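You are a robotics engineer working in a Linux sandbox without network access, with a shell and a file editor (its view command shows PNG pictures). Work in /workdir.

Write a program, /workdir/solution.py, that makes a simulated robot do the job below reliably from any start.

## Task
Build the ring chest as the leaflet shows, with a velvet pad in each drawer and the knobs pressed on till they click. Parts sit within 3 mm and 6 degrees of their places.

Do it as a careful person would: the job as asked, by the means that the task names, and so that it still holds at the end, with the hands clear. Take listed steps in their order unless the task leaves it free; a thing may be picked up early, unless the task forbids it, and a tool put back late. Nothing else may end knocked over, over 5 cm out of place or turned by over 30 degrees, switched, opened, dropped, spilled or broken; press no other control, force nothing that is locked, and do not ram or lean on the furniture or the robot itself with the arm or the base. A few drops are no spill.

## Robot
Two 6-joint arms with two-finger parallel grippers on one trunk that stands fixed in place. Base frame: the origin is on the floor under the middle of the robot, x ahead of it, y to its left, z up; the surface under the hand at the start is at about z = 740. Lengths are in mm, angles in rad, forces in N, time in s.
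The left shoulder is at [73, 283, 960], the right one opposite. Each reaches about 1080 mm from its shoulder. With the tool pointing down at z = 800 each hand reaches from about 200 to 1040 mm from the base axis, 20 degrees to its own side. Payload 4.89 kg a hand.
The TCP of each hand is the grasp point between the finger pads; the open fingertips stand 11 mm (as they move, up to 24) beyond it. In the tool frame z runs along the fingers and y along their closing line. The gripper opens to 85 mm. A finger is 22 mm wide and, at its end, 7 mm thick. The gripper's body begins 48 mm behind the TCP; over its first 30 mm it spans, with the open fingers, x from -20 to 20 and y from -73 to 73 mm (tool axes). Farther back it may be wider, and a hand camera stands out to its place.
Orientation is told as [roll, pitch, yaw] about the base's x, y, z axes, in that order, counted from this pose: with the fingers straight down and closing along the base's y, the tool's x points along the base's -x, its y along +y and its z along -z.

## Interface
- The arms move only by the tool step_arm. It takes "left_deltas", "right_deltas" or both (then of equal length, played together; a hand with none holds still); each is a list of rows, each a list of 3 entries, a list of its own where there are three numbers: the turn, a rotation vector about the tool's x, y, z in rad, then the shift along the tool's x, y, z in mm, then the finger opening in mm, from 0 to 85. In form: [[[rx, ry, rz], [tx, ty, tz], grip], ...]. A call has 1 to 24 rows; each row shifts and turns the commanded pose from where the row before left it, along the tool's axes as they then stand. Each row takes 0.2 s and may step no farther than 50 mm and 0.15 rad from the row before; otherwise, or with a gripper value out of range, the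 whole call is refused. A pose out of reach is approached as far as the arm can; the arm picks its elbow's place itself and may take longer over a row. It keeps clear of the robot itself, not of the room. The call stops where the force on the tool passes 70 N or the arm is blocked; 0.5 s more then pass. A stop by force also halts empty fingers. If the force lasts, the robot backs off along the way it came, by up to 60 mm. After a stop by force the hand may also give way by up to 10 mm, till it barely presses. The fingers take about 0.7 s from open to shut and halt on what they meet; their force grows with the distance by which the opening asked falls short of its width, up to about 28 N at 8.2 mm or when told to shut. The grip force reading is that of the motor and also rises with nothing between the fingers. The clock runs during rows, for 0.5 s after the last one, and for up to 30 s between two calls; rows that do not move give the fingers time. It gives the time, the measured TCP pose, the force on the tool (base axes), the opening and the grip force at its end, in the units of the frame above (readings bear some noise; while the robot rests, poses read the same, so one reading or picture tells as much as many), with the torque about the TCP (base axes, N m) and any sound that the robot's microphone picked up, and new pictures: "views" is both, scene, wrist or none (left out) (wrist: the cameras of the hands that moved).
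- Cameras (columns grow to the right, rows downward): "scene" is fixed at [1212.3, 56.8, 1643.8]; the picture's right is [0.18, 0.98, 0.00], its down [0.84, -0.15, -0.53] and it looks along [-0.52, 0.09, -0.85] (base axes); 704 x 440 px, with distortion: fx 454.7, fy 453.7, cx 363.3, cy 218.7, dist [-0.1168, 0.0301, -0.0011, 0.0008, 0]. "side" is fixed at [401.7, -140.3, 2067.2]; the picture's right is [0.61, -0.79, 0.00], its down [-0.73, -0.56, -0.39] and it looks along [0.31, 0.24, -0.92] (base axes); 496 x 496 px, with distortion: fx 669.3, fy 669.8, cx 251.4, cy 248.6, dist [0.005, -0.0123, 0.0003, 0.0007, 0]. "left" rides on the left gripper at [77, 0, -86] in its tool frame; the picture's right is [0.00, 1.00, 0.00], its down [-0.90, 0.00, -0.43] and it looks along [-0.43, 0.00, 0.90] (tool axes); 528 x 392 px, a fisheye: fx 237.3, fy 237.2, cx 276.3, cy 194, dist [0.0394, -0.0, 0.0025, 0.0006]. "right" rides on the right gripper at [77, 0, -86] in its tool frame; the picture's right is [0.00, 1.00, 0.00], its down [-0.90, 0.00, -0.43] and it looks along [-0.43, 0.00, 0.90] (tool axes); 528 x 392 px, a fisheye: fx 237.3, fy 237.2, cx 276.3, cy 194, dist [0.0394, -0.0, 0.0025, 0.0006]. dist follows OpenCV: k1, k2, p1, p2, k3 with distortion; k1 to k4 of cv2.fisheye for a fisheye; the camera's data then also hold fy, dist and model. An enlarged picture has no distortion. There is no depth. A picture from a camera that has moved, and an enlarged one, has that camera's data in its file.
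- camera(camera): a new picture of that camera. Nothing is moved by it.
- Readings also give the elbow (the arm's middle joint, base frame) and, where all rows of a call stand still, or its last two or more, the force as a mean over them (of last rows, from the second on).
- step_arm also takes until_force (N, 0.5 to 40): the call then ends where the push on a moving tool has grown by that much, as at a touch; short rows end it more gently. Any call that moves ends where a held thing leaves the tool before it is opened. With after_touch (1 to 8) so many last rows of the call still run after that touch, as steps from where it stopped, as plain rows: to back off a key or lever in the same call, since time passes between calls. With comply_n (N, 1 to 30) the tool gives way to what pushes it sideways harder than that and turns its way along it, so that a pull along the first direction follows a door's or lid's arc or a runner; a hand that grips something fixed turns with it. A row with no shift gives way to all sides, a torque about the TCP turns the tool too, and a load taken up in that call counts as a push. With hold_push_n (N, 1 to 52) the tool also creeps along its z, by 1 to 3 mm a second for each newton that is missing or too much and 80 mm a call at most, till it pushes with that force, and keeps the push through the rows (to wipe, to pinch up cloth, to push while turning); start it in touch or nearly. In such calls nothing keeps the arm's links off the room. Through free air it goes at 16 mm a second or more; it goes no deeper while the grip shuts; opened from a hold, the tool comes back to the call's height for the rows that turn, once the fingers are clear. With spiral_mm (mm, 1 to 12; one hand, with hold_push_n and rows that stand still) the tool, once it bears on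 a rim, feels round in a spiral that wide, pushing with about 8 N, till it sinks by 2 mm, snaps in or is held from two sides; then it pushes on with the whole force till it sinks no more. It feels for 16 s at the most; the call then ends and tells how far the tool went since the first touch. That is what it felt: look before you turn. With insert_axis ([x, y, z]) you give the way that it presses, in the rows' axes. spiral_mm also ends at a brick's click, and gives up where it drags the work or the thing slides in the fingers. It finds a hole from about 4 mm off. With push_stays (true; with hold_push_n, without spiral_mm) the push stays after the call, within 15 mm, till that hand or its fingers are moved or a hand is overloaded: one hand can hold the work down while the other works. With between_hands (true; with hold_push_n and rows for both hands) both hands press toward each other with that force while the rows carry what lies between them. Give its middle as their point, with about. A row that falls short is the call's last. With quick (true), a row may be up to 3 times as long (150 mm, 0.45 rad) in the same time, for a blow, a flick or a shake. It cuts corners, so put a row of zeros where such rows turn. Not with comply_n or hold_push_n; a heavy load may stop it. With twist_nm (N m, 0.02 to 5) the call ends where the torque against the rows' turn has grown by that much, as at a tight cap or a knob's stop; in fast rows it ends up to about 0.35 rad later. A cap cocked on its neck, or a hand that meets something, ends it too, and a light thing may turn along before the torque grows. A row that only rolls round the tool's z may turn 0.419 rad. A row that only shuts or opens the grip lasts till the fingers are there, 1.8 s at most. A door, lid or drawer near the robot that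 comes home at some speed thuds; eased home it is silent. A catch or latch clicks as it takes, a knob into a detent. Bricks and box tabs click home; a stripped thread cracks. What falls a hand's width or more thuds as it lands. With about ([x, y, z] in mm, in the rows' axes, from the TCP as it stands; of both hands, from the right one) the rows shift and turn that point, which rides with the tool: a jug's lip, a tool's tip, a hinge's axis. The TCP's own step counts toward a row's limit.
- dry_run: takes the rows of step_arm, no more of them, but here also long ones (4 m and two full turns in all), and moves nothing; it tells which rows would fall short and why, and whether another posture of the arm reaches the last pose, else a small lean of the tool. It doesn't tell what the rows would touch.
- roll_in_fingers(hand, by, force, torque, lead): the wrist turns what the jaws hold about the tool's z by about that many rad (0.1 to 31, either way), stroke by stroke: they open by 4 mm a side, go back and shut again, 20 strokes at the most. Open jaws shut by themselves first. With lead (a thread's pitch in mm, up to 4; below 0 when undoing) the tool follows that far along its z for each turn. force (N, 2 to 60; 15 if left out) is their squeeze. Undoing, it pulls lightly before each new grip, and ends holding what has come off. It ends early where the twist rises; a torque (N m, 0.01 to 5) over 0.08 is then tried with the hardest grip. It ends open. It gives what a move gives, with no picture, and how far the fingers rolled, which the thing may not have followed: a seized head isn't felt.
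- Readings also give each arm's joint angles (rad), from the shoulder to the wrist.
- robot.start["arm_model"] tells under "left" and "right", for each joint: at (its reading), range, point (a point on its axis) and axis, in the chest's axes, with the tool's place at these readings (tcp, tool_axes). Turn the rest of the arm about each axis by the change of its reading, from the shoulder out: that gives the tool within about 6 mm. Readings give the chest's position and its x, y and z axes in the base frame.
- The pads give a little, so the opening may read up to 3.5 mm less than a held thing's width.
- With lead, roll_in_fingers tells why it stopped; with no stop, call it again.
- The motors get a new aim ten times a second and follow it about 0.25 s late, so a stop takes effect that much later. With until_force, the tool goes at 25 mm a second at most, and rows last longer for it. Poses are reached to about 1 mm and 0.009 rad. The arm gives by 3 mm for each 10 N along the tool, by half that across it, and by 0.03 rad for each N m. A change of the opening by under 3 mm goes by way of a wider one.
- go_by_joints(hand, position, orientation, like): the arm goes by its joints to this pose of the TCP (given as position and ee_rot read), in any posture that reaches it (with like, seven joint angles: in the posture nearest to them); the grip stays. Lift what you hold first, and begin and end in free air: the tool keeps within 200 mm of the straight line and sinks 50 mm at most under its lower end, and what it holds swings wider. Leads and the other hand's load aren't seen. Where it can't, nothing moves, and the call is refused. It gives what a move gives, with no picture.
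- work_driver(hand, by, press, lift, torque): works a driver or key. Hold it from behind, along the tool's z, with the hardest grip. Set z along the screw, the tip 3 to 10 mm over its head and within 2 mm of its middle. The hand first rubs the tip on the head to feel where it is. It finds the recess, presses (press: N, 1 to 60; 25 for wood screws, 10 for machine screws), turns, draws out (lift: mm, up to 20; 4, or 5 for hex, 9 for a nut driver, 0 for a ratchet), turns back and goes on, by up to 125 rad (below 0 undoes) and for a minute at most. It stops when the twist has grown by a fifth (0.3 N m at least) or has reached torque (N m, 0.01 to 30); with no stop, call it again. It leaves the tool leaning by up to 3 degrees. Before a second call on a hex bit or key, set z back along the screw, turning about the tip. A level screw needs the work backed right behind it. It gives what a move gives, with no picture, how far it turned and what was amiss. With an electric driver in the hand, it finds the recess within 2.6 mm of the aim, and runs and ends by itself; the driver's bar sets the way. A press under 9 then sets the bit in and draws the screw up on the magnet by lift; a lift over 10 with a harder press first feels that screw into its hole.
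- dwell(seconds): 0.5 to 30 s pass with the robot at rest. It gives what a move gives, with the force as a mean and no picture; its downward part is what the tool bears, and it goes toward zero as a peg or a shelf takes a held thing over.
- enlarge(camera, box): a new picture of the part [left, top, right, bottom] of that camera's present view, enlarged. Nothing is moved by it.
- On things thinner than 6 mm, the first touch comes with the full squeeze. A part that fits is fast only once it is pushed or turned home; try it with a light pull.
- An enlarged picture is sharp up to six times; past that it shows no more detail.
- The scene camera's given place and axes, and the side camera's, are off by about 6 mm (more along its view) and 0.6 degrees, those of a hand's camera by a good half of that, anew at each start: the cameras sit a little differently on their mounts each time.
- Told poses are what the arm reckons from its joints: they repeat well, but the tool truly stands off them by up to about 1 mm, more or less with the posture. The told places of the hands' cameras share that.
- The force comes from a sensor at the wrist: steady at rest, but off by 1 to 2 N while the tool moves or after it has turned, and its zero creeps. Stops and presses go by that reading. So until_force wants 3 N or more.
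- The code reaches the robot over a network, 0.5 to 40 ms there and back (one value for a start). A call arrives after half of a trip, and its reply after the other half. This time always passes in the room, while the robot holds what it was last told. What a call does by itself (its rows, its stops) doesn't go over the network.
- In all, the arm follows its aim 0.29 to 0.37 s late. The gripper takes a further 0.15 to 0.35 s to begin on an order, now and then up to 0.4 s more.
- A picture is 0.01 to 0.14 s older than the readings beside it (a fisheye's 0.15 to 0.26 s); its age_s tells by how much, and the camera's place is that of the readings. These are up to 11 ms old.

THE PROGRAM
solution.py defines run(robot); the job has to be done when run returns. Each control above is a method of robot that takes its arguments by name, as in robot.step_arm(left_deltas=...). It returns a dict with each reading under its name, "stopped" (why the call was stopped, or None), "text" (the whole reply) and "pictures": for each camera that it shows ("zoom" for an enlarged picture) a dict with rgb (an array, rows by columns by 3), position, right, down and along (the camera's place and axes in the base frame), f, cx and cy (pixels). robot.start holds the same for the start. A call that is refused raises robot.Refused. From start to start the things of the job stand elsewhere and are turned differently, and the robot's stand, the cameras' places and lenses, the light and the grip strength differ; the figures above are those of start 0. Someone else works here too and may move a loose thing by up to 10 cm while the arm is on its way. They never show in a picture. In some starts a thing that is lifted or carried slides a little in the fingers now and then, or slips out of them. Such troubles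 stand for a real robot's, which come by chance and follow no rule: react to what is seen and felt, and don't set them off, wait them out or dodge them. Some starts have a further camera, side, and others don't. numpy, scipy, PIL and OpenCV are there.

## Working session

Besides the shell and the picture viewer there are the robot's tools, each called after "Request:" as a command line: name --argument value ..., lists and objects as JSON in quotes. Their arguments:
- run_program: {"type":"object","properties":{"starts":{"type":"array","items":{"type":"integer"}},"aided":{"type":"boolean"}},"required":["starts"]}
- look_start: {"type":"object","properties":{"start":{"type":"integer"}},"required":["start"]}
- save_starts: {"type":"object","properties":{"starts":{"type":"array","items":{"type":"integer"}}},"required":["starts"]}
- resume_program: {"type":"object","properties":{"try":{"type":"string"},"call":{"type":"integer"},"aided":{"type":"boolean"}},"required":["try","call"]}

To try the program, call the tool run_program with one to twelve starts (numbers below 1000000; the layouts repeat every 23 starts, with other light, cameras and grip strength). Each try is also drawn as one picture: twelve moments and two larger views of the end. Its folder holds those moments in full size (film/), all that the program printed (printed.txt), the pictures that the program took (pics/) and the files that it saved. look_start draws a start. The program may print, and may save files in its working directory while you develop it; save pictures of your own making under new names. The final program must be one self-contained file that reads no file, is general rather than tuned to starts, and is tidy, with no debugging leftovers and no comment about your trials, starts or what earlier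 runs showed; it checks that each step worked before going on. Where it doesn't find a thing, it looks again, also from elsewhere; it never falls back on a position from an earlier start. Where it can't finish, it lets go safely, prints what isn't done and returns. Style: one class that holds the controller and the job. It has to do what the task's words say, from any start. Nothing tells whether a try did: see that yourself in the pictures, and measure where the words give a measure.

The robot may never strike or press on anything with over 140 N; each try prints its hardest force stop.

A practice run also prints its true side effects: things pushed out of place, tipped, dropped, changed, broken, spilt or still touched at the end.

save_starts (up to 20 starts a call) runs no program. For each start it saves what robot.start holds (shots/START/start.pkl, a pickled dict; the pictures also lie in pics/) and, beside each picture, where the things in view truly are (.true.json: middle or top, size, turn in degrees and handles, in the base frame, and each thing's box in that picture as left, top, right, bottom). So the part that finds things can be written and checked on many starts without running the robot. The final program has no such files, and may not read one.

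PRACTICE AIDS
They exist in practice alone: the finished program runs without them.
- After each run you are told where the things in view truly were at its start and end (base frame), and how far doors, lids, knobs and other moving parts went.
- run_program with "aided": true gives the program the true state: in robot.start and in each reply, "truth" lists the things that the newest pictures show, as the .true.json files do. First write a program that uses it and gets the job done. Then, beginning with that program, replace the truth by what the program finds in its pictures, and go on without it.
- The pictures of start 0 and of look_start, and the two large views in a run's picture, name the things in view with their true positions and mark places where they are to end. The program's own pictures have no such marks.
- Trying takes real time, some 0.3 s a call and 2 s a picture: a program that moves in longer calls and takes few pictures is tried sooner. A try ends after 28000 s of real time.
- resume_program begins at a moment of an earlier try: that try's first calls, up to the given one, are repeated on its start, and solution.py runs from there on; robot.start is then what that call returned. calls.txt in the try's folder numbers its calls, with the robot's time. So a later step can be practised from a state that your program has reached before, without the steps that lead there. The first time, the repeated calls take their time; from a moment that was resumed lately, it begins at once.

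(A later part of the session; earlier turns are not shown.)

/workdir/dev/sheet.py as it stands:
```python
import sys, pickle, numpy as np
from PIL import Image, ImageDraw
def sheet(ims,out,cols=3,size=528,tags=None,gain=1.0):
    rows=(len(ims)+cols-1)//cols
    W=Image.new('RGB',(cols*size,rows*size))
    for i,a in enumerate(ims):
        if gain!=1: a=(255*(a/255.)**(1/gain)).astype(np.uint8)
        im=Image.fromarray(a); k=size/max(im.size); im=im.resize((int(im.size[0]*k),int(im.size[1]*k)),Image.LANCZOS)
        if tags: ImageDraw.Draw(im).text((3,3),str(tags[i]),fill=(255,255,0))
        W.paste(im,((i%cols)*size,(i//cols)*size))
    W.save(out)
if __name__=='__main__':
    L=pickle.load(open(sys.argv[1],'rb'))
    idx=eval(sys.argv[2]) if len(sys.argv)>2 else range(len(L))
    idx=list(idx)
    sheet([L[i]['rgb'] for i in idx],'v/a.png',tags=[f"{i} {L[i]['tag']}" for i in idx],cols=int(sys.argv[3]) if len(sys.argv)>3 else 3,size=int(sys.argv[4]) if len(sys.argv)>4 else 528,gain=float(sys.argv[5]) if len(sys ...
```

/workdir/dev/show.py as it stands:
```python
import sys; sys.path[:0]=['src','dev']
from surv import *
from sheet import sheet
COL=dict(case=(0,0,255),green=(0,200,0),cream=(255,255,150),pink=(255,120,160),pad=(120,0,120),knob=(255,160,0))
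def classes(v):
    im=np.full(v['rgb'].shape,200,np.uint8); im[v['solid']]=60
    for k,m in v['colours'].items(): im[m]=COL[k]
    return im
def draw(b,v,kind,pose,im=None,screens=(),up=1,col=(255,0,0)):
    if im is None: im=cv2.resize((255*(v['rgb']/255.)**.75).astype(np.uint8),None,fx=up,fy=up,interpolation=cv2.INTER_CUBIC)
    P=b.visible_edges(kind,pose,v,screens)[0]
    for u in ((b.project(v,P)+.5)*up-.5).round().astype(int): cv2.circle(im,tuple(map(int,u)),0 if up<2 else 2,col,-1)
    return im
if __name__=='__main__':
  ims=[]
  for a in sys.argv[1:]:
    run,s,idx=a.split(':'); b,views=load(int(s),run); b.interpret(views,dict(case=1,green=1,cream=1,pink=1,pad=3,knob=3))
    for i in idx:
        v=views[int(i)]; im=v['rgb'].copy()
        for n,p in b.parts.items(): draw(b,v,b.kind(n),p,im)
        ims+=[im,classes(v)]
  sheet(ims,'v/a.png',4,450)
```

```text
                                                                                                                                                                                                                                                                                                                                                                                                                                                                                                                                                                                                                                                                                                                                                                                                                                                                                                                                                                                                                                                                                                                                                                                                                                                                                                                                                                                                                                                                                                                                                                           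                                                                                                                                                                                                                                                                                                                                                                                                                                                                                                                                                                                                                                                                                                                                                                                                                                                                                                                                                                                                         
END 3 3 3 1640

start 28: the program ran to its end; ended at 1226 s after 508 calls; force stops 0; side effects: none; picture: runs/020_start28/film.png
truly, at the start (base frame, mm): ring chest case middle [861.0, 73.0, 796.0], turned 20.0 degrees; ring drawer middle [672.0, 80.0, 755.0], turned -84.0 degrees; velvet ring pad middle [909.0, -326.0, 751.0], turned 107.0 degrees; ring drawer middle [681.0, 283.0, 755.0], turned -118.0 degrees; velvet ring pad middle [990.0, 53.0, 751.0], turned -167.0 degrees; ring drawer middle [881.0, 301.0, 755.0], turned -95.0 degrees; velvet ring pad middle [785.0, -61.0, 751.0], turned 4.0 degrees; brass drawer knob middle [850.0, -226.0, 748.0], turned 154.0 degrees; brass drawer knob middle [906.0, -210.0, 748.0], turned -54.0 degrees; brass drawer knob middle [966.0,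 -386.0, 748.0], turned 110.0 degrees
truly, at the end (base frame, mm): ring chest case middle [811.0, -65.0, 796.0], turned -104.0 degrees; ring drawer middle [804.0, -63.0, 761.0], turned -104.0 degrees; velvet ring pad middle [807.0, -64.0, 829.0], turned 76.0 degrees; ring drawer middle [804.0, -62.0, 795.0], turned -104.0 degrees; velvet ring pad middle [807.0, -63.0, 794.0], turned 76.0 degrees; ring drawer middle [804.0, -63.0, 830.0], turned -104.0 degrees; velvet ring pad middle [807.0, -64.0, 760.0], turned 76.0 degrees; brass drawer knob middle [761.0, -53.0, 761.0], turned -104.0 degrees; brass drawer knob middle [761.0, -52.0, 795.0], turned 76.0 degrees; brass drawer knob middle [761.0, -52.0, 830.0], turned -104.0 degrees
                                                                                                                                                                                                                                                                                                                                                                                                                                                                                                                                                                                                                                                                                                                                                                                                                                                                                                                                                                                                                                                                                                                                                                                                                                                                                                                                                                                                                                                                                                                                                                                                                                                                                                                   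                                                                                                                                                                                                                                                                                                                                                                                                                                                                                                                                                                                                                                                                                                                                                                                                                                                                 
END 3 3 3 1937

start 29: the program ran to its end; ended at 1560 s after 653 calls; force stops 0; side effects: rc knob0 on the floor; picture: runs/020_start29/film.png
truly, at the start (base frame, mm): ring chest case middle [923.0, 65.0, 796.0], turned -107.0 degrees; ring drawer middle [716.0, 213.0, 755.0], turned -85.0 degrees; velvet ring pad middle [739.0, -22.0, 751.0], turned 57.0 degrees; ring drawer middle [906.0, 442.0, 755.0], turned -83.0 degrees; velvet ring pad middle [898.0, -140.0, 751.0], turned 108.0 degrees; ring drawer middle [926.0, 245.0, 755.0], turned -115.0 degrees; velvet ring pad middle [816.0, -256.0, 751.0], turned 167.0 degrees; brass drawer knob middle [815.0, -102.0, 748.0], turned 134.0 degrees; brass drawer knob middle [860.0, -24.0, 748.0], turned 105.0 degrees; brass drawer knob middle [826.0, -38.0, 748.0], turned -175.0 degrees
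truly, at the end (base frame, mm): ring chest case middle [904.0, 56.0, 796.0], turned -151.0 degrees; ring drawer middle [900.0, 62.0, 761.0], turned -151.0 degrees; velvet ring pad middle [902.0, 59.0, 760.0], turned 29.0 degrees; ring drawer middle [900.0, 62.0, 795.0], turned -151.0 degrees; velvet ring pad middle [902.0, 60.0, 794.0], turned 29.0 degrees; ring drawer middle [900.0, 62.0, 830.0], turned -151.0 degrees; velvet ring pad middle [902.0, 60.0, 829.0], turned -151.0 degrees; brass drawer knob middle [980.0, -112.0, 8.0], turned -150.0 degrees; brass drawer knob middle [879.0, 100.0, 761.0], turned -151.0 degrees; brass drawer knob middle [879.0, 101.0, 795.0], turned 29.0 degrees
                                                                                                                                                                                                                                                                                                                                                                                                                                                                                                                                                                                                                                                                                                                                                                                                                                                                                                                                                                                                                                                                                                                                                                                                                                                                                                                                                                                                                                                                                                                                                                                                                                                                                                                                                               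                                                                                                                                                                                                                                                                                                                                                                                                                                                                                                                                                                                                                                                                                                                                                                                                                     
END 3 3 2 2340

start 30: the program ran to its end; ended at 955 s after 391 calls; force stops 0; side effects: none; picture: runs/020_start30/film.png
truly, at the start (base frame, mm): ring chest case middle [855.0, 250.0, 796.0], turned 87.0 degrees; ring drawer middle [692.0, 293.0, 755.0], turned -97.0 degrees; velvet ring pad middle [890.0, 79.0, 751.0], turned 65.0 degrees; ring drawer middle [766.0, 399.0, 755.0], turned -101.0 degrees; velvet ring pad middle [827.0, -27.0, 751.0], turned 16.0 degrees; ring drawer middle [980.0, 433.0, 755.0], turned -117.0 degrees; velvet ring pad middle [690.0, 131.0, 751.0], turned 130.0 degrees; brass drawer knob middle [971.0, 281.0, 748.0], turned -154.0 degrees; brass drawer knob middle [754.0, -70.0, 748.0], turned 106.0 degrees; brass drawer knob middle [851.0, -167.0, 748.0], turned 51.0 degrees
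truly, at the end (base frame, mm): ring chest case middle [804.0, 158.0, 796.0], turned -121.0 degrees; ring drawer middle [798.0, 161.0, 761.0], turned -121.0 degrees; velvet ring pad middle [800.0, 161.0, 829.0], turned 59.0 degrees; ring drawer middle [798.0, 161.0, 795.0], turned -121.0 degrees; velvet ring pad middle [801.0, 159.0, 794.0], turned -120.0 degrees; ring drawer middle [797.0, 162.0, 830.0], turned -121.0 degrees; velvet ring pad middle [800.0, 159.0, 760.0], turned 59.0 degrees; brass drawer knob middle [760.0, 183.0, 761.0], turned 59.0 degrees; brass drawer knob middle [761.0, 184.0, 795.0], turned 60.0 degrees; brass drawer knob middle [760.0, 185.0, 830.0], turned -121.0 degrees
                                                                                                                                                                                                                                                                                                                                                                                                                                                                                                                                                                                                                                                                                                                                                                                                                                                                                                                                                                                                                                                                                                                                                                                                                                                                                                                                                                                                                                                                                                                                                                                                                                                                                                                                                         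                                                                                                                                                                                                                                                                                                                                                                                                                                                                                                                                                                                                                                                                                                                                                                                                                           
END 3 3 3 1468

start 32: the program ran to its end; ended at 854 s after 348 calls; force stops 0; side effects: none; picture: runs/020_start32/film.png
truly, at the start (base frame, mm): ring chest case middle [832.0, 144.0, 796.0], turned -67.0 degrees; ring drawer middle [689.0, 171.0, 755.0], turned -97.0 degrees; velvet ring pad middle [693.0, -34.0, 751.0], turned -29.0 degrees; ring drawer middle [778.0, 414.0, 755.0], turned -114.0 degrees; velvet ring pad middle [822.0, -124.0, 751.0], turned 60.0 degrees; ring drawer middle [891.0, 274.0, 755.0], turned -92.0 degrees; velvet ring pad middle [791.0, -40.0, 751.0], turned -86.0 degrees; brass drawer knob middle [832.0, 23.0, 748.0], turned -138.0 degrees; brass drawer knob middle [738.0, 87.0, 748.0], turned -73.0 degrees; brass drawer knob middle [816.0, -248.0, 748.0], turned -17.0 degrees
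truly, at the end (base frame, mm): ring chest case middle [904.0, 55.0, 796.0], turned -151.0 degrees; ring drawer middle [901.0, 61.0, 761.0], turned -151.0 degrees; velvet ring pad middle [903.0, 59.0, 760.0], turned -151.0 degrees; ring drawer middle [901.0, 62.0, 795.0], turned -151.0 degrees; velvet ring pad middle [903.0, 59.0, 829.0], turned 29.0 degrees; ring drawer middle [901.0, 61.0, 830.0], turned -151.0 degrees; velvet ring pad middle [903.0, 59.0, 794.0], turned -151.0 degrees; brass drawer knob middle [880.0, 100.0, 761.0], turned 29.0 degrees; brass drawer knob middle [880.0, 100.0, 795.0], turned 29.0 degrees; brass drawer knob middle [879.0, 99.0, 830.0], turned -151.0 degrees
                                                                                                                                                                                                                                                                                                                                                                                                                                                                                                                                                                                                                                                                                                                                                                                                                                                                                                                                                                                                                                                                                                                                                                                                                                                                                                                                                                                                                                                                                                                                                                                                                                                                                                                                                               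                                                                                                                                                                                                                                                                                                                                                                                                                                                                                                                                                                                                                                                                                                                                                                                                                     
END 3 3 3 1376

start 34: the program ran to its end; ended at 986 s after 399 calls; force stops 0; side effects: none; picture: runs/020_start34/film.png
truly, at the start (base frame, mm): ring chest case middle [897.0, 23.0, 796.0], turned 49.0 degrees; ring drawer middle [683.0, 300.0, 755.0], turned -121.0 degrees; velvet ring pad middle [903.0, 184.0, 751.0], turned -39.0 degrees; ring drawer middle [698.0, 415.0, 755.0], turned -87.0 degrees; velvet ring pad middle [930.0, -155.0, 751.0], turned -149.0 degrees; ring drawer middle [878.0, 379.0, 755.0], turned -83.0 degrees; velvet ring pad middle [809.0, -113.0, 751.0], turned 179.0 degrees; brass drawer knob middle [771.0, 96.0, 748.0], turned -69.0 degrees; brass drawer knob middle [770.0, 12.0, 748.0], turned -118.0 degrees; brass drawer knob middle [734.0, -78.0, 748.0], turned 89.0 degrees
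truly, at the end (base frame, mm): ring chest case middle [890.0, -7.0, 796.0], turned -165.0 degrees; ring drawer middle [887.0, 0.0, 761.0], turned -165.0 degrees; velvet ring pad middle [889.0, -3.0, 760.0], turned 15.0 degrees; ring drawer middle [888.0, 0.0, 795.0], turned -165.0 degrees; velvet ring pad middle [888.0, -2.0, 829.0], turned -164.0 degrees; ring drawer middle [888.0, 0.0, 830.0], turned -165.0 degrees; velvet ring pad middle [888.0, -3.0, 794.0], turned -164.0 degrees; brass drawer knob middle [876.0, 43.0, 795.0], turned 15.0 degrees; brass drawer knob middle [876.0, 43.0, 761.0], turned 15.0 degrees; brass drawer knob middle [876.0, 43.0, 830.0], turned -165.0 degrees
                                                                                                                                                                                                                                                                                                                                                                                                                                                                                                                                                                                                                                                                                                                                                                                                                                                                                                                                                                                                                                                                                                                                                                                                                                                                                                                                                                                                                                                                                                                                                                                                                                                                                                                                                                    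                                                                                                                                                                                                                                                                                                                                                                                                                                                                                                                                                                                                                                                                                                                                                                                                                
END 3 3 3 1617

start 35: the program ran to its end; ended at 1313 s after 528 calls; force stops 0; side effects: none; picture: runs/020_start35/film.png
truly, at the start (base frame, mm): ring chest case middle [850.0, 226.0, 796.0], turned 1.0 degrees; ring drawer middle [676.0, 277.0, 755.0], turned -122.0 degrees; velvet ring pad middle [875.0, 15.0, 751.0], turned -95.0 degrees; ring drawer middle [699.0, 379.0, 755.0], turned -101.0 degrees; velvet ring pad middle [699.0, -248.0, 751.0], turned -53.0 degrees; ring drawer middle [973.0, 345.0, 755.0], turned -122.0 degrees; velvet ring pad middle [718.0, -135.0, 751.0], turned 72.0 degrees; brass drawer knob middle [772.0, 45.0, 748.0], turned -66.0 degrees; brass drawer knob middle [892.0, -109.0, 748.0], turned 168.0 degrees; brass drawer knob middle [873.0, -201.0, 748.0], turned 123.0 degrees
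truly, at the end (base frame, mm): ring chest case middle [844.0, 193.0, 796.0], turned -166.0 degrees; ring drawer middle [842.0, 199.0, 761.0], turned -166.0 degrees; velvet ring pad middle [843.0, 196.0, 760.0], turned -165.0 degrees; ring drawer middle [842.0, 199.0, 795.0], turned -166.0 degrees; velvet ring pad middle [843.0, 197.0, 829.0], turned 14.0 degrees; ring drawer middle [842.0, 199.0, 830.0], turned -166.0 degrees; velvet ring pad middle [843.0, 196.0, 794.0], turned 15.0 degrees; brass drawer knob middle [831.0, 242.0, 761.0], turned 14.0 degrees; brass drawer knob middle [831.0, 242.0, 830.0], turned -166.0 degrees; brass drawer knob middle [831.0, 242.0, 795.0], turned -166.0 degrees
                                                                                                                                                                                                                                                                                                                                                                                                                                                                                                                                                                                                                                                                                                                                                                                                                                                                                                                                                                                                                                                                                                                                                                                                                                                                                                                                                                                                                                                                                                                                                                                                                                                                                                                                                       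                                                                                                                                                                                                                                                                                                                                                                                                                                                                                                                                                                                                                                                                                                                                                                                                                             
END 3 3 3 2207

start 36: the program ran to its end; ended at 886 s after 368 calls; force stops 0; side effects: none; picture: runs/020_start36/film.png
truly, at the start (base frame, mm): ring chest case middle [808.0, 36.0, 796.0], turned -26.0 degrees; ring drawer middle [842.0, 220.0, 755.0], turned -88.0 degrees; velvet ring pad middle [945.0, -208.0, 751.0], turned -59.0 degrees; ring drawer middle [858.0, 434.0, 755.0], turned -75.0 degrees; velvet ring pad middle [949.0, -38.0, 751.0], turned -73.0 degrees; ring drawer middle [761.0, 325.0, 755.0], turned -54.0 degrees; velvet ring pad middle [694.0, -210.0, 751.0], turned 102.0 degrees; brass drawer knob middle [748.0, 193.0, 748.0], turned -62.0 degrees; brass drawer knob middle [745.0, -105.0, 748.0], turned 89.0 degrees; brass drawer knob middle [862.0, -78.0, 748.0], turned 143.0 degrees
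truly, at the end (base frame, mm): ring chest case middle [809.0, 38.0, 796.0], turned -104.0 degrees; ring drawer middle [802.0, 39.0, 761.0], turned -105.0 degrees; velvet ring pad middle [804.0, 39.0, 829.0], turned -104.0 degrees; ring drawer middle [802.0, 40.0, 795.0], turned -104.0 degrees; velvet ring pad middle [804.0, 39.0, 794.0], turned -105.0 degrees; ring drawer middle [801.0, 40.0, 830.0], turned -104.0 degrees; velvet ring pad middle [804.0, 38.0, 760.0], turned 76.0 degrees; brass drawer knob middle [758.0, 51.0, 830.0], turned 76.0 degrees; brass drawer knob middle [759.0, 51.0, 795.0], turned -104.0 degrees; brass drawer knob middle [759.0, 50.0, 761.0], turned -105.0 degrees
                                                                                                                                                                                                                                                                                                                                                                                                                                                                                                                                                                                                                                                                                                                                                                                                                                                                                                                                                                                                                                                                                                                                                                                                                                                                                                                                                                                                                                                                                                                                                                                                                                                                                                                                                               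                                                                                                                                                                                                                                                                                                                                                                                                                                                                                                                                                                                                                                                                                                                                                                                                                     
END 3 3 3 1402

start 37: the program ran to its end; ended at 944 s after 394 calls; force stops 0; side effects: none; picture: runs/020_start37/film.png
truly, at the start (base frame, mm): ring chest case middle [920.0, 308.0, 796.0], turned 160.0 degrees; ring drawer middle [678.0, 339.0, 755.0], turned -96.0 degrees; velvet ring pad middle [929.0, 179.0, 751.0], turned -141.0 degrees; ring drawer middle [759.0, 506.0, 755.0], turned -101.0 degrees; velvet ring pad middle [737.0, -169.0, 751.0], turned -143.0 degrees; ring drawer middle [940.0, 428.0, 755.0], turned -80.0 degrees; velvet ring pad middle [736.0, 121.0, 751.0], turned -94.0 degrees; brass drawer knob middle [860.0, 226.0, 748.0], turned -47.0 degrees; brass drawer knob middle [781.0, 245.0, 748.0], turned 166.0 degrees; brass drawer knob middle [745.0, -2.0, 748.0], turned -23.0 degrees
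truly, at the end (base frame, mm): ring chest case middle [806.0, 137.0, 796.0], turned -120.0 degrees; ring drawer middle [800.0, 141.0, 761.0], turned -120.0 degrees; velvet ring pad middle [803.0, 140.0, 794.0], turned -121.0 degrees; ring drawer middle [800.0, 141.0, 795.0], turned -121.0 degrees; velvet ring pad middle [803.0, 140.0, 829.0], turned -121.0 degrees; ring drawer middle [801.0, 141.0, 830.0], turned -120.0 degrees; velvet ring pad middle [802.0, 139.0, 760.0], turned -120.0 degrees; brass drawer knob middle [762.0, 163.0, 761.0], turned -120.0 degrees; brass drawer knob middle [762.0, 163.0, 795.0], turned 59.0 degrees; brass drawer knob middle [763.0, 164.0, 830.0], turned 59.0 degrees
                                                                                                                                                                                                                                                                                                                                                                                                                                                                                                                                                                                                                                                                                                                                                                                                                                                                                                                                                                                                                                                                                                                                                                                                                                                                                                                                                                                                                                                                                                                                                                                                                                                                                                                                                     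                                                                                                                                                                                                                                                                                                                                                                                                                                                                                                                                                                                                                                                                                                                                                                                                                               
END 3 3 3 1472

start 38: the program ran to its end; ended at 988 s after 411 calls; force stops 0; side effects: none; picture: runs/020_start38/film.png
truly, at the start (base frame, mm): ring chest case middle [877.0, 71.0, 796.0], turned 99.0 degrees; ring drawer middle [751.0, 133.0, 755.0], turned -59.0 degrees; velvet ring pad middle [711.0, -127.0, 751.0], turned 15.0 degrees; ring drawer middle [749.0, 320.0, 755.0], turned -85.0 degrees; velvet ring pad middle [757.0, -14.0, 751.0], turned -16.0 degrees; ring drawer middle [897.0, 193.0, 755.0], turned -87.0 degrees; velvet ring pad middle [670.0, -342.0, 751.0], turned 56.0 degrees; brass drawer knob middle [808.0, -82.0, 748.0], turned -54.0 degrees; brass drawer knob middle [858.0, -72.0, 748.0], turned 165.0 degrees; brass drawer knob middle [972.0, -94.0, 748.0], turned 24.0 degrees
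truly, at the end (base frame, mm): ring chest case middle [809.0, -2.0, 796.0], turned -104.0 degrees; ring drawer middle [802.0, 0.0, 761.0], turned -104.0 degrees; velvet ring pad middle [804.0, 0.0, 794.0], turned 76.0 degrees; ring drawer middle [802.0, -1.0, 795.0], turned -104.0 degrees; velvet ring pad middle [805.0, 0.0, 760.0], turned -104.0 degrees; ring drawer middle [802.0, -1.0, 830.0], turned -104.0 degrees; velvet ring pad middle [805.0, -1.0, 829.0], turned 76.0 degrees; brass drawer knob middle [759.0, 11.0, 761.0], turned 76.0 degrees; brass drawer knob middle [759.0, 10.0, 795.0], turned -104.0 degrees; brass drawer knob middle [759.0, 10.0, 830.0], turned -104.0 degrees
                                                                                                                                                                                                                                                                                                                                                                                                                                                                                                                                                                                                                                                                                                                                                                                                                                                                                                                                                                                                                                                                                                                                                                                                                                                                                                                                                                                                                                                                                                                                                                                                                                                                                                                                                                    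                                                                                                                                                                                                                                                                                                                                                                                                                                                                                                                                                                                                                                                                                                                                                                                                                
END 3 3 3 1525
```

```bash
cd /workdir; for d in runs/020*; do echo == $d; grep -E "Trouble|Not done|heard" $d/printed.txt | grep -v snap | cut -c1-200; done
```

```text
== runs/020_start2
Trouble: the lid wasn't felt under the fingers
Trouble: there is no clear way for the right hand
Trouble: the green drawer meets something on its way in
Trouble: there is no clear way for the left hand
Trouble: there is no clear way for the left hand
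Trouble: there is no clear way for the left hand
Trouble: there is no clear way for the left hand
Trouble: there is no clear way for the left hand
Trouble: there is no clear way for the left hand
Trouble: there is no clear way for the left hand
Trouble: there is no clear way for the left hand
Trouble: there is no clear way for the left hand
Trouble: there is no clear way for the left hand
Trouble: there is no clear way for the left hand
Trouble: there is no clear way for the left hand
Trouble: there is no clear way for the left hand
Trouble: there is no clear way for the left hand
Trouble: there is no clear way for the left hand
Trouble: there is no clear way for the left hand
Trouble: there is no clear way for the left hand
Trouble: there is no clear way for the left hand
Trouble: there is no clear way for the left hand
Trouble: there is no clear way for the left hand
Not done: the green drawer in the case
Not done: the pad in the cream drawer
Not done: the cream drawer in the case
Not done: the pad in the pink drawer
Not done: the pink drawer in the case
Not done: the knob on the green drawer
Not done: the knob on the cream drawer
Not done: the knob on the pink drawer
== runs/020_start27
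Trouble: the fingers closed to 8 mm on the pad 0
== runs/020_start28
Trouble: the fingers closed to 7 mm on the pad 1
Trouble: the pink drawer meets something on its way in
== runs/020_start29
   #355 t=850.3 step_arm STOP heard: thud, thud, thud | stopped in row 4 (left hand): the held thing left the tool; the commanded pose is now the measured one
Trouble: the knob 0 slipped out of the fingers
Trouble: no loose knob is to be seen
Trouble: no loose knob is to be seen
Trouble: no loose knob is to be seen
Trouble: no loose knob is to be seen
Trouble: no loose knob is to be seen
Trouble: no loose knob is to be seen
Trouble: no loose knob is to be seen
Trouble: no loose knob is to be seen
Trouble: no loose knob is to be seen
Trouble: no loose knob is to be seen
Trouble: no loose knob is to be seen
Not done: the knob on the pink drawer
== runs/020_start3
Trouble: the fingers closed to 8 mm on the pad 0
== runs/020_start30
Trouble: the case isn't where it was seen
== runs/020_start32
== runs/020_start34
Trouble: the fingers closed to 8 mm on the pad 2
== runs/020_start35
Trouble: the pad 0 slipped out of the fingers
Trouble: the pad 0 slipped out of the fingers
Trouble: the knob 1 slipped out of the fingers
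Trouble: the knob doesn't click on the cream drawer
== runs/020_start36
== runs/020_start37
Trouble: the pad 0 isn't where it was seen
Trouble: the cream isn't where it was seen
Trouble: the cream isn't where it was seen
== runs/020_start38
   #205 t=453.0 step_arm STOP heard: thud | stopped in row 17 (left hand): the held thing left the tool; the commanded pose is now the measured one
Trouble: the pad 0 slipped out of the fingers
```

```bash
cd /workdir && grep -v "^ *$" runs/020_start2/printed.txt | cut -c1-260 | sed -n 20,125p
```

```text
#48 t=102.4   settled 1 [-0.1  -0.22 -0.08] [-0.35  0.12  0.09]
#49 t=102.4   fit13 pad [18] match 0.90 d [-0.02  0.03  0.11] [0.04 0.04 0.02]
#50 t=105.6    touch left short [0.18 0.07 1.02] F [-0.5, 0.1, 2.7] False 
#53 t=108.7   fit14 green [19] match 0.77 d [ 0.23  1.01 -0.41] [ 0.   -0.    0.21]
#53 t=108.7   fit15 pad [19] match 0.64 d [0.02 0.23 0.38] [ 0.11 -0.04  0.13]
#63 t=127.3 survey [20, 23] case(929,217,-6) green(819,281,5) cream(704,294,32) pink(951,380,-24) pad0(725,-233,56) pad1(865,7,46) knob0(793,15,-0) knob1(935,-173,-0) knob2(779,135,0) min 0.67 {'green'}
#63 t=127.3 ===== the green drawer in the case 201
#63 t=127.3 pick left case [928.81 216.88 848.8   -6.24  15.     0.  ]
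#66 t=139.8   fit17 case [24] match 1.00 d [ 0.68 -0.54 -0.48] [ 0.   -0.   -0.28]
#68 t=143.2    touch left short [0.65 0.59 0.45] F [0.2, 0.2, 0.4] False 
#70 t=146.1     lifted, width 72.4 True
#70 t=146.1 put left [720.    0.  740.1 -75.   -0.    0. ]
#73 t=154.7    touch left short [0.09 0.49 1.43] F [0.6, -1.1, 2.4] False 
#77 t=159.5   fit18 case [25] match 0.99 d [-0.32  0.46  0.06] [ 0.06 -0.12  0.27]
#77 t=159.5 pick left green [791.52 278.8  764.83   5.05  25.     0.  ]
#79 t=163.6   fit19 green [26] match 0.90 d [ 0.06  0.12 -0.4 ] [ 0.   -0.   -0.02]
#81 t=166.9    touch left short [-0.22  0.41  0.79] F [0.2, 0.8, 0.3] False 
#83 t=170.0     lifted, width 58.0 True
#86 t=181.6    touch right short [-0.03 -0.64  0.06] F [-0.4, -0.2, 0.4] False [-0.6, 2.5, 0.0]
Trouble: the lid wasn't felt under the fingers
Trouble: there is no clear way for the right hand
#89 t=191.9    touch right short [-0.26 -0.07 -2.2 ] F [-0.2, 0.1, -0.3] False 
#89 t=191.9 put left [818.56 281.31 739.38   5.03   0.     0.  ]
#91 t=199.3    touch left short [ 0.42 -0.31  1.6 ] F [0.8, 0.0, 2.8] False 
#104 t=224.6 survey [27, 30] case(659,-23,-74) green(819,281,5) cream(703,294,32) pink(951,379,-25) pad0(725,-234,57) pad1(865,7,46) knob0(935,-174,0) knob1(779,135,-0) knob2(793,15,-0) min 0.47 {'green'}
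#104 t=224.6 ===== the green drawer in the case 330
#104 t=224.6 pick left case [659.49 -22.95 848.52 -74.46  -0.     0.  ]
#107 t=234.9   fit21 case [31] match 0.99 d [-1.18 -1.07 -0.3 ] [ 0.   -0.   -0.13]
#109 t=238.6    touch left short [ 0.09 -0.07  0.42] F [-0.3, 0.2, 0.7] False 
#111 t=242.3     lifted, width 72.4 True
#111 t=242.3 put left [720.   -20.   739.82 -75.    -0.     0.  ]
#113 t=247.2    touch left short [ 0.36 -0.2   1.58] F [0.8, 0.2, 1.6] False 
#117 t=252.1   fit22 case [32] match 0.99 d [ 0.75 -0.27 -0.17] [-0.03 -0.14  0.01]
#117 t=252.1 pick left green [791.87 278.62 764.84   4.82  25.     0.  ]
#119 t=256.1   fit23 green [33] match 0.89 d [ 0.33  0.41 -0.38] [ 0.   -0.    0.03]
#121 t=259.7    touch left short [ 0.4   0.02 -0.19] F [-0.6, 0.0, -0.4] False 
#123 t=262.8     lifted, width 58.0 True
#126 t=274.1    touch right short [ 0.14 -0.37  2.29] F [-0.2, -0.1, 0.9] True [-0.6, 2.0, -0.7]
#128 t=277.7   fit24 drawer [34] match 0.70 d [-0.32 -0.05 -0.12] [-0.22 -0.24 -0.06]
#128 t=277.7   fit25 case [34] match 0.97 d [ 7.23 -1.26 -0.  ] [0.   0.   0.02]
#130 t=284.1   settled 2 [-0.8  -0.13 -0.02] [0.02 0.2  0.12]
#131 t=284.1   fit26 drawer [35] match 0.75 d [-0.15  0.02  0.05] [ 0.01  0.06 -0.  ]
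#132 t=285.8    touch left short [-41.68  -0.09  19.31] F [-0.4, 0.6, -0.3] True [0.8, -2.8, 8.2]
#134 t=287.5   fit27 drawer [36] match 0.74 d [ 0.18 -0.01 -0.06] [ 0.02 -0.06  0.  ]
#134 t=287.5   fit28 case [36] match 1.00 d [ 8.24  0.03 -0.  ] [0. 0. 0.]
#138 t=299.4   settled 4 [-0.32  0.1   0.26] [ 0.05  0.2  -0.11]
#139 t=299.4   fit29 drawer [37] match 0.63 d [-0.16  0.06  0.04] [0.08 0.09 0.01]
#140 t=301.4    touch left short [-37.42   0.87  18.11] F [1.6, -0.6, 0.0] True [-1.0, -2.6, 8.0]
#142 t=303.0   fit30 drawer [38] match 0.70 d [ 0.09 -0.07 -0.06] [-0.14  0.01  0.03]
#142 t=303.0   fit31 case [38] match 0.94 d [-1.71 -2.28 -0.26] [-0.   -0.    0.17]
#144 t=309.5   settled 2 [-0.23  0.18  0.14] [0.03 0.07 0.19]
#145 t=309.5   fit32 drawer [39] match 0.64 d [-0.13  0.06  0.04] [ 0.07  0.04 -0.  ]
#146 t=311.5    touch left short [-38.27  -0.23  18.02] F [0.0, -0.3, -0.3] True [0.5, -3.6, 8.5]
#148 t=313.1   fit33 drawer [40] match 0.72 d [ 0.17 -0.01 -0.03] [ 0.02 -0.11  0.03]
#148 t=313.1   fit34 case [40] match 1.00 d [ 8.47  0.16 -0.  ] [ 0.  0. -0.]
#149 t=317.1   settled 1 [-1.71 -0.12 -0.15] [-0.03  0.23 -0.14]
#150 t=317.1   fit35 drawer [41] match 0.67 d [-0.16  0.01  0.04] [-0.02  0.09 -0.02]
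#151 t=319.1    touch left short [-39.6   -0.43  18.56] F [0.2, -0.7, 0.1] True [0.8, -2.5, 8.7]
#153 t=320.7   fit36 drawer [42] match 0.74 d [ 0.15  0.01 -0.01] [ 0.04 -0.14  0.02]
#153 t=320.7   fit37 case [42] match 0.97 d [ 8.38  0.68 -0.  ] [ 0.    0.   -0.01]
#155 t=327.1   settled 2 [-0.36  0.17  0.09] [ 0.1   0.19 -0.1 ]
#156 t=327.1   fit38 drawer [43] match 0.67 d [-0.18 -0.01  0.04] [-0.02  0.06 -0.02]
#157 t=329.0    touch left short [-40.75   0.35  19.48] F [0.0, -0.3, -0.5] True [0.7, -3.5, 9.8]
#159 t=330.6   fit39 drawer [44] match 0.75 d [ 0.16  0.01 -0.03] [ 0.02 -0.08  0.03]
#159 t=330.6   fit40 case [44] match 0.88 d [ 2.12  0.34 -0.  ] [ 0.   -0.   -0.01]
#160 t=334.5   settled 1 [-0.4  -0.03 -0.04] [-0.01  0.29  0.39]
#161 t=334.5   fit41 drawer [45] match 0.69 d [-0.14  0.    0.04] [-0.01  0.05 -0.01]
#162 t=336.0    touch left short [-41.18  -0.08  19.28] F [-0.4, 0.6, -0.1] True [0.6, -3.6, 9.6]
Trouble: the green drawer meets something on its way in
#165 t=344.2 put left [819.17 281.33 739.4    4.84   0.     0.  ]
#167 t=350.9    touch left short [2.1  0.15 6.12] F [0.5, -0.1, 0.4] True 
#179 t=371.9 survey [46, 49] case(898,306,24) green(818,280,4) cream(704,295,32) pink(952,380,-25) pad0(725,-233,57) pad1(865,8,46) knob0(779,136,0) knob1(935,-173,-0) knob2(793,16,-0) min 0.84 {'green'}
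#179 t=371.9 ===== the green drawer in the case 601
#179 t=371.9 pick left case [897.74 306.08 848.43  23.96   0.    -0.  ]
#182 t=384.9   fit43 case [50] match 0.99 d [0.18 0.17 0.05] [ 0.   -0.    0.26]
#184 t=388.6    touch left short [ 0.71  0.22 -0.53] F [0.2, 0.1, 0.6] False 
#186 t=392.1     lifted, width 72.4 True
#186 t=392.1 put left [720.     0.   739.73 -75.    -0.     0.  ]
Trouble: there is no clear way for the left hand
#186 t=392.1 put left [897.84 306.31 739.83  24.22   0.     0.  ]
Trouble: there is no clear way for the left hand
#187 t=395.4    touch left short [ 0.5  -0.02  1.88] F [-0.1, -0.3, 0.6] True 
#189 t=401.4    touch left short [ 0.19 -0.21 -1.1 ] F [-0.2, 0.1, -0.8] False 
#198 t=415.4 survey [51, 54] case(898,306,24) green(818,279,3) cream(703,294,32) pink(952,381,-26) pad0(865,8,46) pad1(725,-233,56) knob0(779,135,0) knob1(793,16,-0) knob2(935,-173,-0) min 0.85 {'green'}
#198 t=415.4 ===== the green drawer in the case 664
#198 t=415.4 pick left case [897.67 306.19 848.56  23.97   0.    -0.  ]
#201 t=428.7   fit45 case [55] match 0.98 d [ 0.26  0.21 -0.08] [ 0.   -0.    0.28]
#203 t=432.5    touch left short [ 0.49 -0.32  0.11] F [0.0, 0.2, 0.0] False 
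#205 t=436.2     lifted, width 72.4 True
#205 t=436.2 put left [720.     0.   739.86 -75.    -0.     0.  ]
Trouble: there is no clear way for the left hand
#205 t=436.2 put left [897.83 306.49 739.69  24.25   0.     0.  ]
Trouble: there is no clear way for the left hand
#206 t=439.1    touch left short [ 0.54 -0.45  2.8 ] F [0.7, 0.3, 0.6] True 
#208 t=445.2    touch left short [ 0.23 -0.64 -0.4 ] F [0.0, -0.2, -0.9] False 
#217 t=459.3 survey [56, 59] case(897,306,24) green(818,280,5) cream(704,295,32) pink(952,381,-26) pad0(865,7,46) pad1(725,-233,56) knob0(793,15,-0) knob1(936,-174,-0) knob2(780,135,-0) min 0.85 {'green'}
#217 t=459.3 ===== the green drawer in the case 726
#217 t=459.3 pick left case [897.44 306.38 848.43  23.98   0.    -0.  ]
#220 t=472.6   fit47 case [60] match 0.97 d [ 0.3  -0.65 -0.21] [-0.   -0.    0.32]
#222 t=476.3    touch left short [0.41 0.14 0.63] F [-0.5, -0.1, -0.1] False 
#224 t=479.2     lifted, width 72.4 True
#224 t=479.2 put left [720.     0.   739.73 -75.    -0.     0.  ]
Trouble: there is no clear way for the left hand
#224 t=479.2 put left [897.98 305.91 739.57  24.3    0.    -0.  ]
Trouble: there is no clear way for the left hand
#225 t=482.5    touch left short [0.09 0.17 2.59] F [-0.4, 0.2, 1.3] True 
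```

View /workdir/runs/020_start2/film.png

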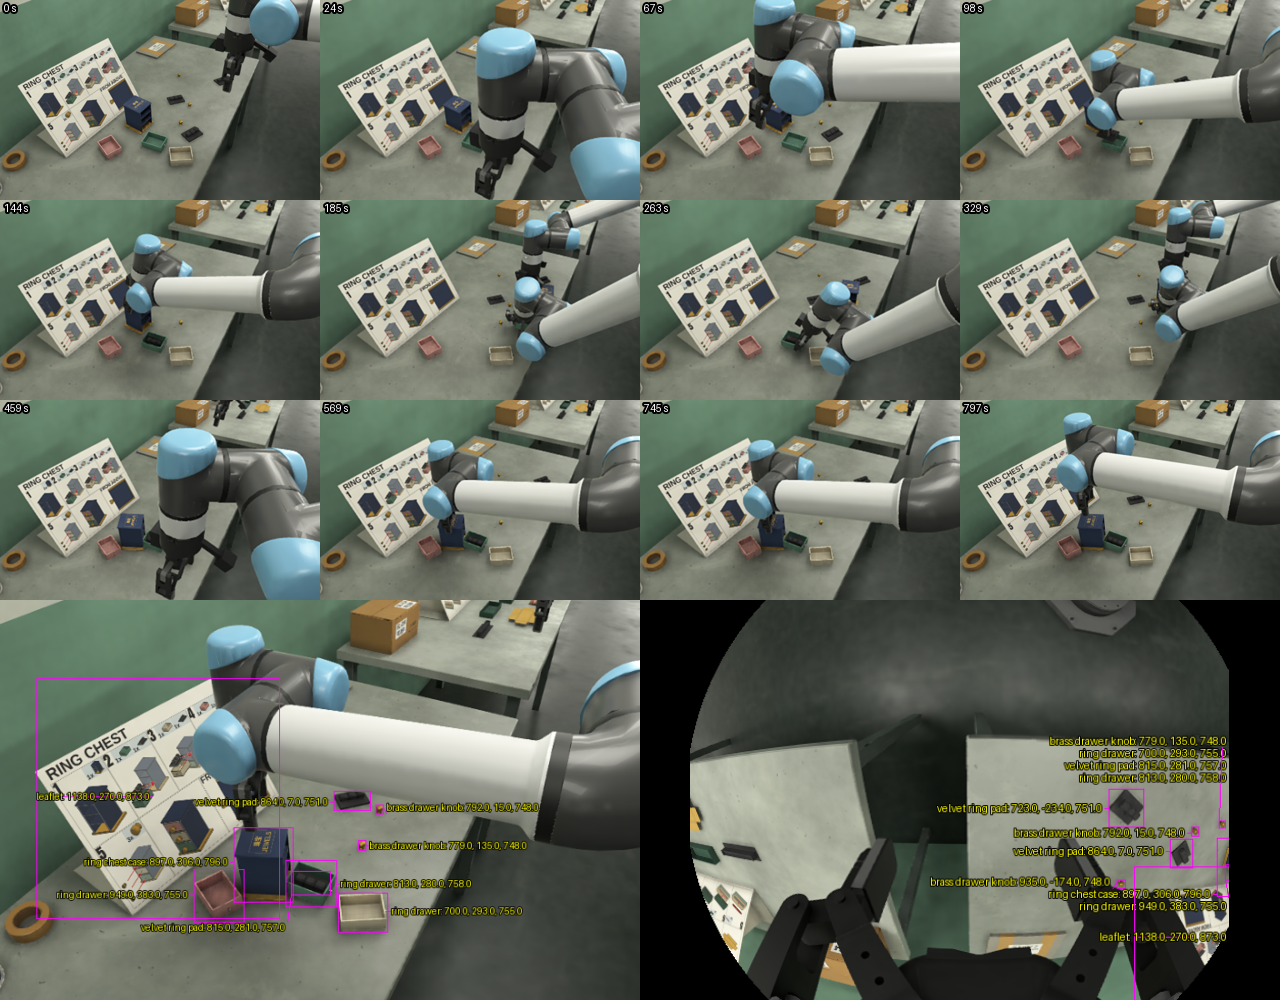

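```bash
cd /workdir && OMP_NUM_THREADS=1 python3 dev/rep.py '020_start2' 22 25 28 31 34 40; ls runs/020_start2/film
```

```text
00_0s.png
01_24s.png
02_67s.png
03_98s.png
04_144s.png
05_185s.png
06_263s.png
07_329s.png
08_459s.png
09_569s.png
10_745s.png
11_797s.png
```

View /workdir/v/a.png

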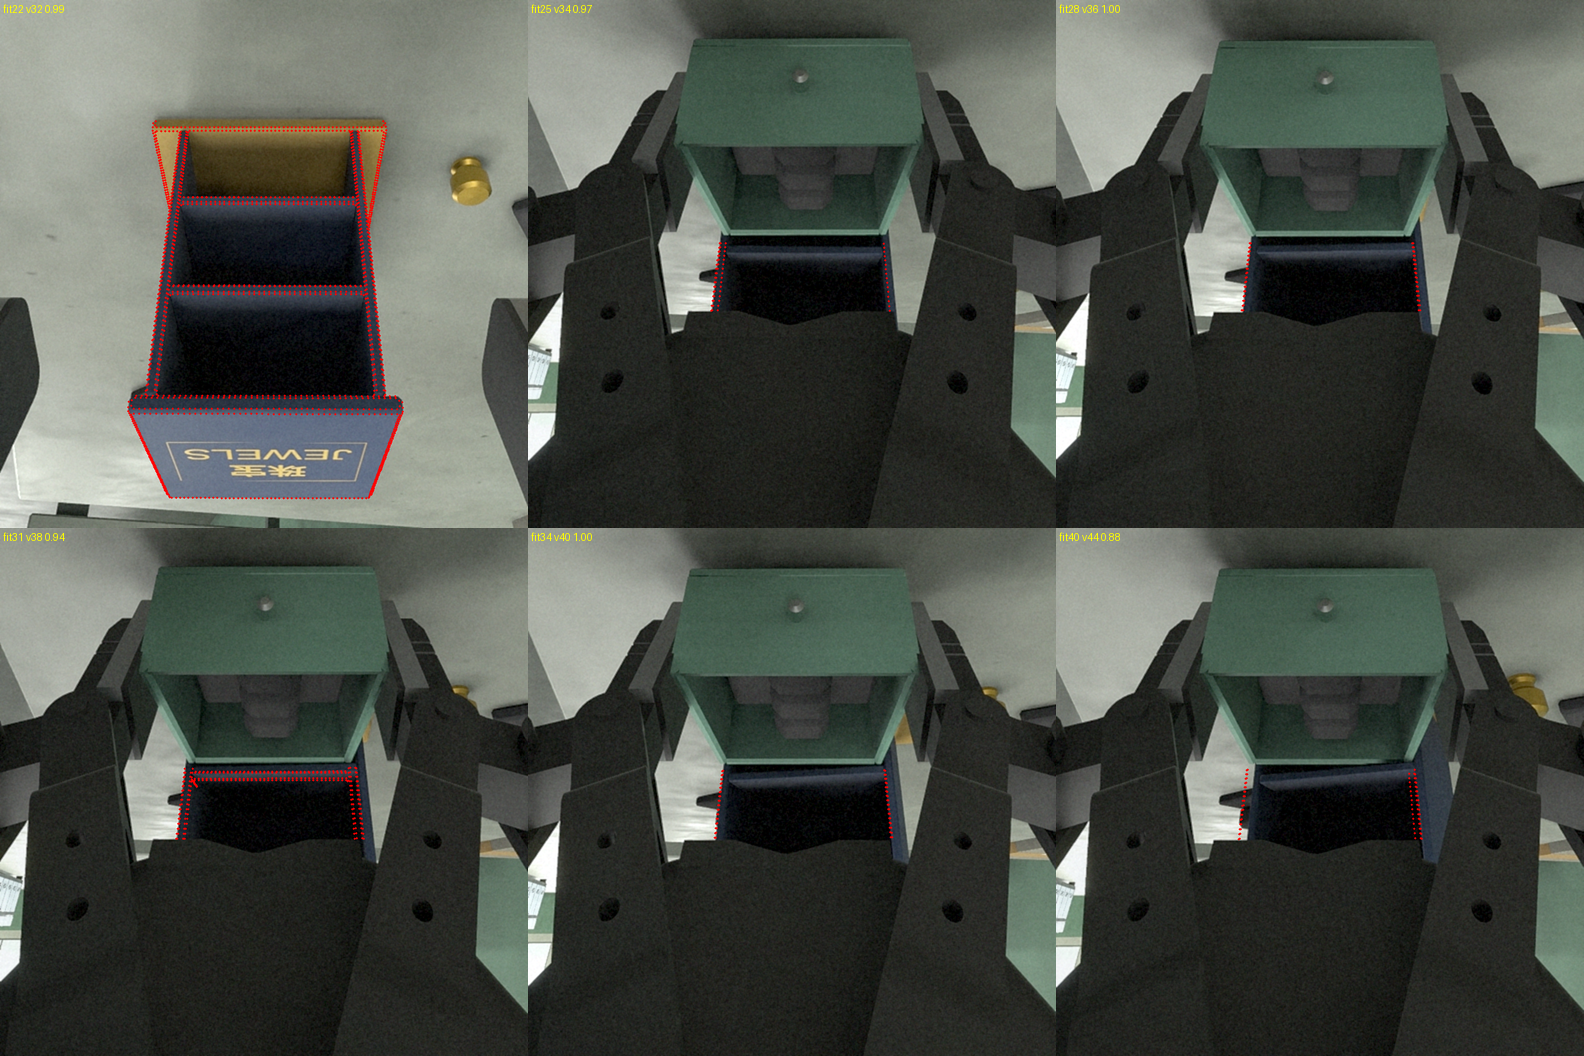

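```bash
cd /workdir && grep -v "^ *$" runs/020_start29/printed.txt | cut -c1-260 | grep -B22 -A6 "thud"; echo; grep -v "^ *$" runs/020_start35/printed.txt | cut -c1-260 | grep -B9 -A3 "slipped"
```

```text
#333 t=781.7   fit105 cream [87] match 0.70 d [-0.02 -0.08  0.06] [ 0.   -0.01  0.05]
#333 t=781.7   fit106 knob [87] match 0.98 d [-0.04  0.    0.03] [ 0. -0. -0.]
#333 t=781.7   proud 0.0 cream
#333 t=781.7   fit107 green [87] match 0.81 d [ 0.1  -0.3   0.05] [ 0.01 -0.    0.08]
#333 t=781.7   fit108 knob [87] match 0.93 d [-0.06 -0.02  0.02] [-0.  0. -0.]
#333 t=781.7   proud -0.1 green
#343 t=809.2 survey [88, 91] case(903,55,-61) knob0(815,-102,-0) min 0.91 
#343 t=809.2 ===== the knob on the pink drawer 1257
#346 t=819.9   fit110 case [92] match 0.84 d [-0.69  0.93  0.07] [-0.1  -0.16  0.  ]
#346 t=819.9   fit111 pink [92] match 0.70 d [-0.04  0.09  0.02] [ 0.   -0.   -0.04]
#346 t=819.9   fit112 knob [92] match 0.15 d [-0.05 -0.04  0.03] [ 0. -0. -0.]
#346 t=819.9   proud 0.0 pink
#346 t=819.9   fit113 cream [92] match 0.71 d [-0.18 -0.03  0.11] [ 0.   -0.01  0.1 ]
#346 t=819.9   fit114 knob [92] match 1.00 d [-0.07  0.01  0.01] [ 0. -0. -0.]
#346 t=819.9   proud 0.2 cream
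#346 t=819.9   fit115 green [92] match 0.82 d [-0.08 -0.25  0.11] [0.   0.   0.12]
#346 t=819.9   fit116 knob [92] match 0.88 d [-0.09 -0.01  0.01] [-0.  0. -0.]
#346 t=819.9   proud 0.1 green
#346 t=819.9 pick left knob 0 [811.95 -91.55 766.37 105.   -50.     0.  ]
#349 t=836.9   fit117 knob [93] match 0.95 d [ 0.18 -0.21  0.04] [-0. -0. -0.]
#351 t=840.5    touch left short [ 0.27 -0.08  0.17] F [-1.6, -0.8, -0.3] False 
#353 t=843.6     lifted, width 14.8 True
   #355 t=850.3 step_arm STOP heard: thud, thud, thud | stopped in row 4 (left hand): the held thing left the tool; the commanded pose is now the measured one
Trouble: the knob 0 slipped out of the fingers
#365 t=869.5 survey [94, 97] case(904,55,-61) min 0.94 
#379 t=896.3 survey [94, 103] case(904,55,-61) min 0.94 
#379 t=896.3 ===== the knob on the pink drawer 1377
#382 t=906.8   fit120 case [104] match 0.85 d [-0.76  0.24 -0.11] [-0.12 -0.11 -0.15]
#382 t=906.8   fit121 pink [104] match 0.71 d [-0.07  0.09  0.04] [ 0.   -0.   -0.03]

#104 t=227.6   fit25 knob [29] match 0.32 d [-0.2  -0.04  0.17] [-0. -0. -0.]
#104 t=227.6   proud -0.0 green
#114 t=248.7 survey [30, 33] case(839,199,-75) cream(702,378,-12) pink(974,343,-32) pad0(718,-135,-18) pad1(699,-248,37) knob0(873,-201,0) knob1(772,44,0) knob2(891,-110,-0) min 0.79 
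#114 t=248.7 ===== the pad in the cream drawer 394
#114 t=248.7 pick left pad 0 [ 717.87 -135.32  773.    -18.24    0.     -0.  ]
#117 t=260.1   fit27 pad 0 [34] match 0.84 d [-0.52 -0.02  0.27] [-0.    0.   -0.14]
#119 t=263.8    touch left short [ 0.83  0.45 -1.01] F [0.1, -0.5, -1.1] False 
#121 t=267.0     lifted, width 18.0 True
   #122 t=270.1 step_arm STOP stopped in row 11 (left hand): the held thing left the tool; the commanded pose is now the measured one
Trouble: the pad 0 slipped out of the fingers
#132 t=290.0 survey [35, 38] case(839,199,-75) cream(702,378,-12) pink(974,342,-32) pad0(669,-93,-18) pad1(699,-248,37) knob0(873,-202,0) knob1(772,44,0) knob2(891,-109,-0) min 0.78 
#132 t=290.0 ===== the pad in the cream drawer 451
#132 t=290.0 pick left pad 0 [668.99 -93.36 772.96 -18.25  -0.    -0.  ]
#135 t=301.4   fit29 pad 0 [39] match 0.81 d [-1.37  0.16  0.03] [-0.    0.   -0.14]
#137 t=305.0    touch left short [-0.03  0.6  -0.47] F [0.3, 0.2, 1.0] False 
#139 t=308.1     lifted, width 18.0 True
   #140 t=313.7 step_arm STOP stopped in row 24 (left hand): the held thing left the tool; the commanded pose is now the measured one
Trouble: the pad 0 slipped out of the fingers
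#150 t=332.5 survey [40, 43] case(839,199,-75) cream(702,378,-12) pink(974,342,-32) pad0(708,140,-15) pad1(700,-248,37) knob0(873,-202,0) knob1(772,44,0) knob2(892,-110,0) min 0.79 
#150 t=332.5 ===== the pad in the cream drawer 510
#150 t=332.5 pick left pad 0 [707.59 140.06 772.97 -15.26  -0.     0.  ]
--
#327 t=769.1   proud 0.4 cream
#327 t=769.1   fit95 green [89] match 0.81 d [-0.14  0.14  0.15] [-0.    0.   -0.05]
#327 t=769.1   fit96 knob [89] match 0.83 d [-0.1  -0.01  0.03] [-0.  0. -0.]
#327 t=769.1   proud 0.1 green
#327 t=769.1 pick left knob 1 [ 880.2  -112.31  766.3  -165.    -50.      0.  ]
#330 t=784.5   fit97 knob [90] match 0.95 d [-0.66 -1.17  0.11] [-0.  0. -0.]
#332 t=788.3    touch left short [ 1.31 -0.51 -0.69] F [0.4, -0.3, 0.5] False 
#334 t=791.3     lifted, width 14.8 True
   #336 t=797.8 step_arm STOP stopped in row 1 (left hand): the held thing left the tool; the commanded pose is now the measured one
Trouble: the knob 1 slipped out of the fingers
#346 t=817.4 survey [91, 94] case(840,196,-75) knob0(873,-202,0) knob1(682,234,-0) min 0.82 
#346 t=817.4 ===== the knob on the cream drawer 1265
#349 t=828.1   fit99 case [95] match 0.79 d [-0.96  0.   -0.01] [-0.02  0.1   0.11]
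```

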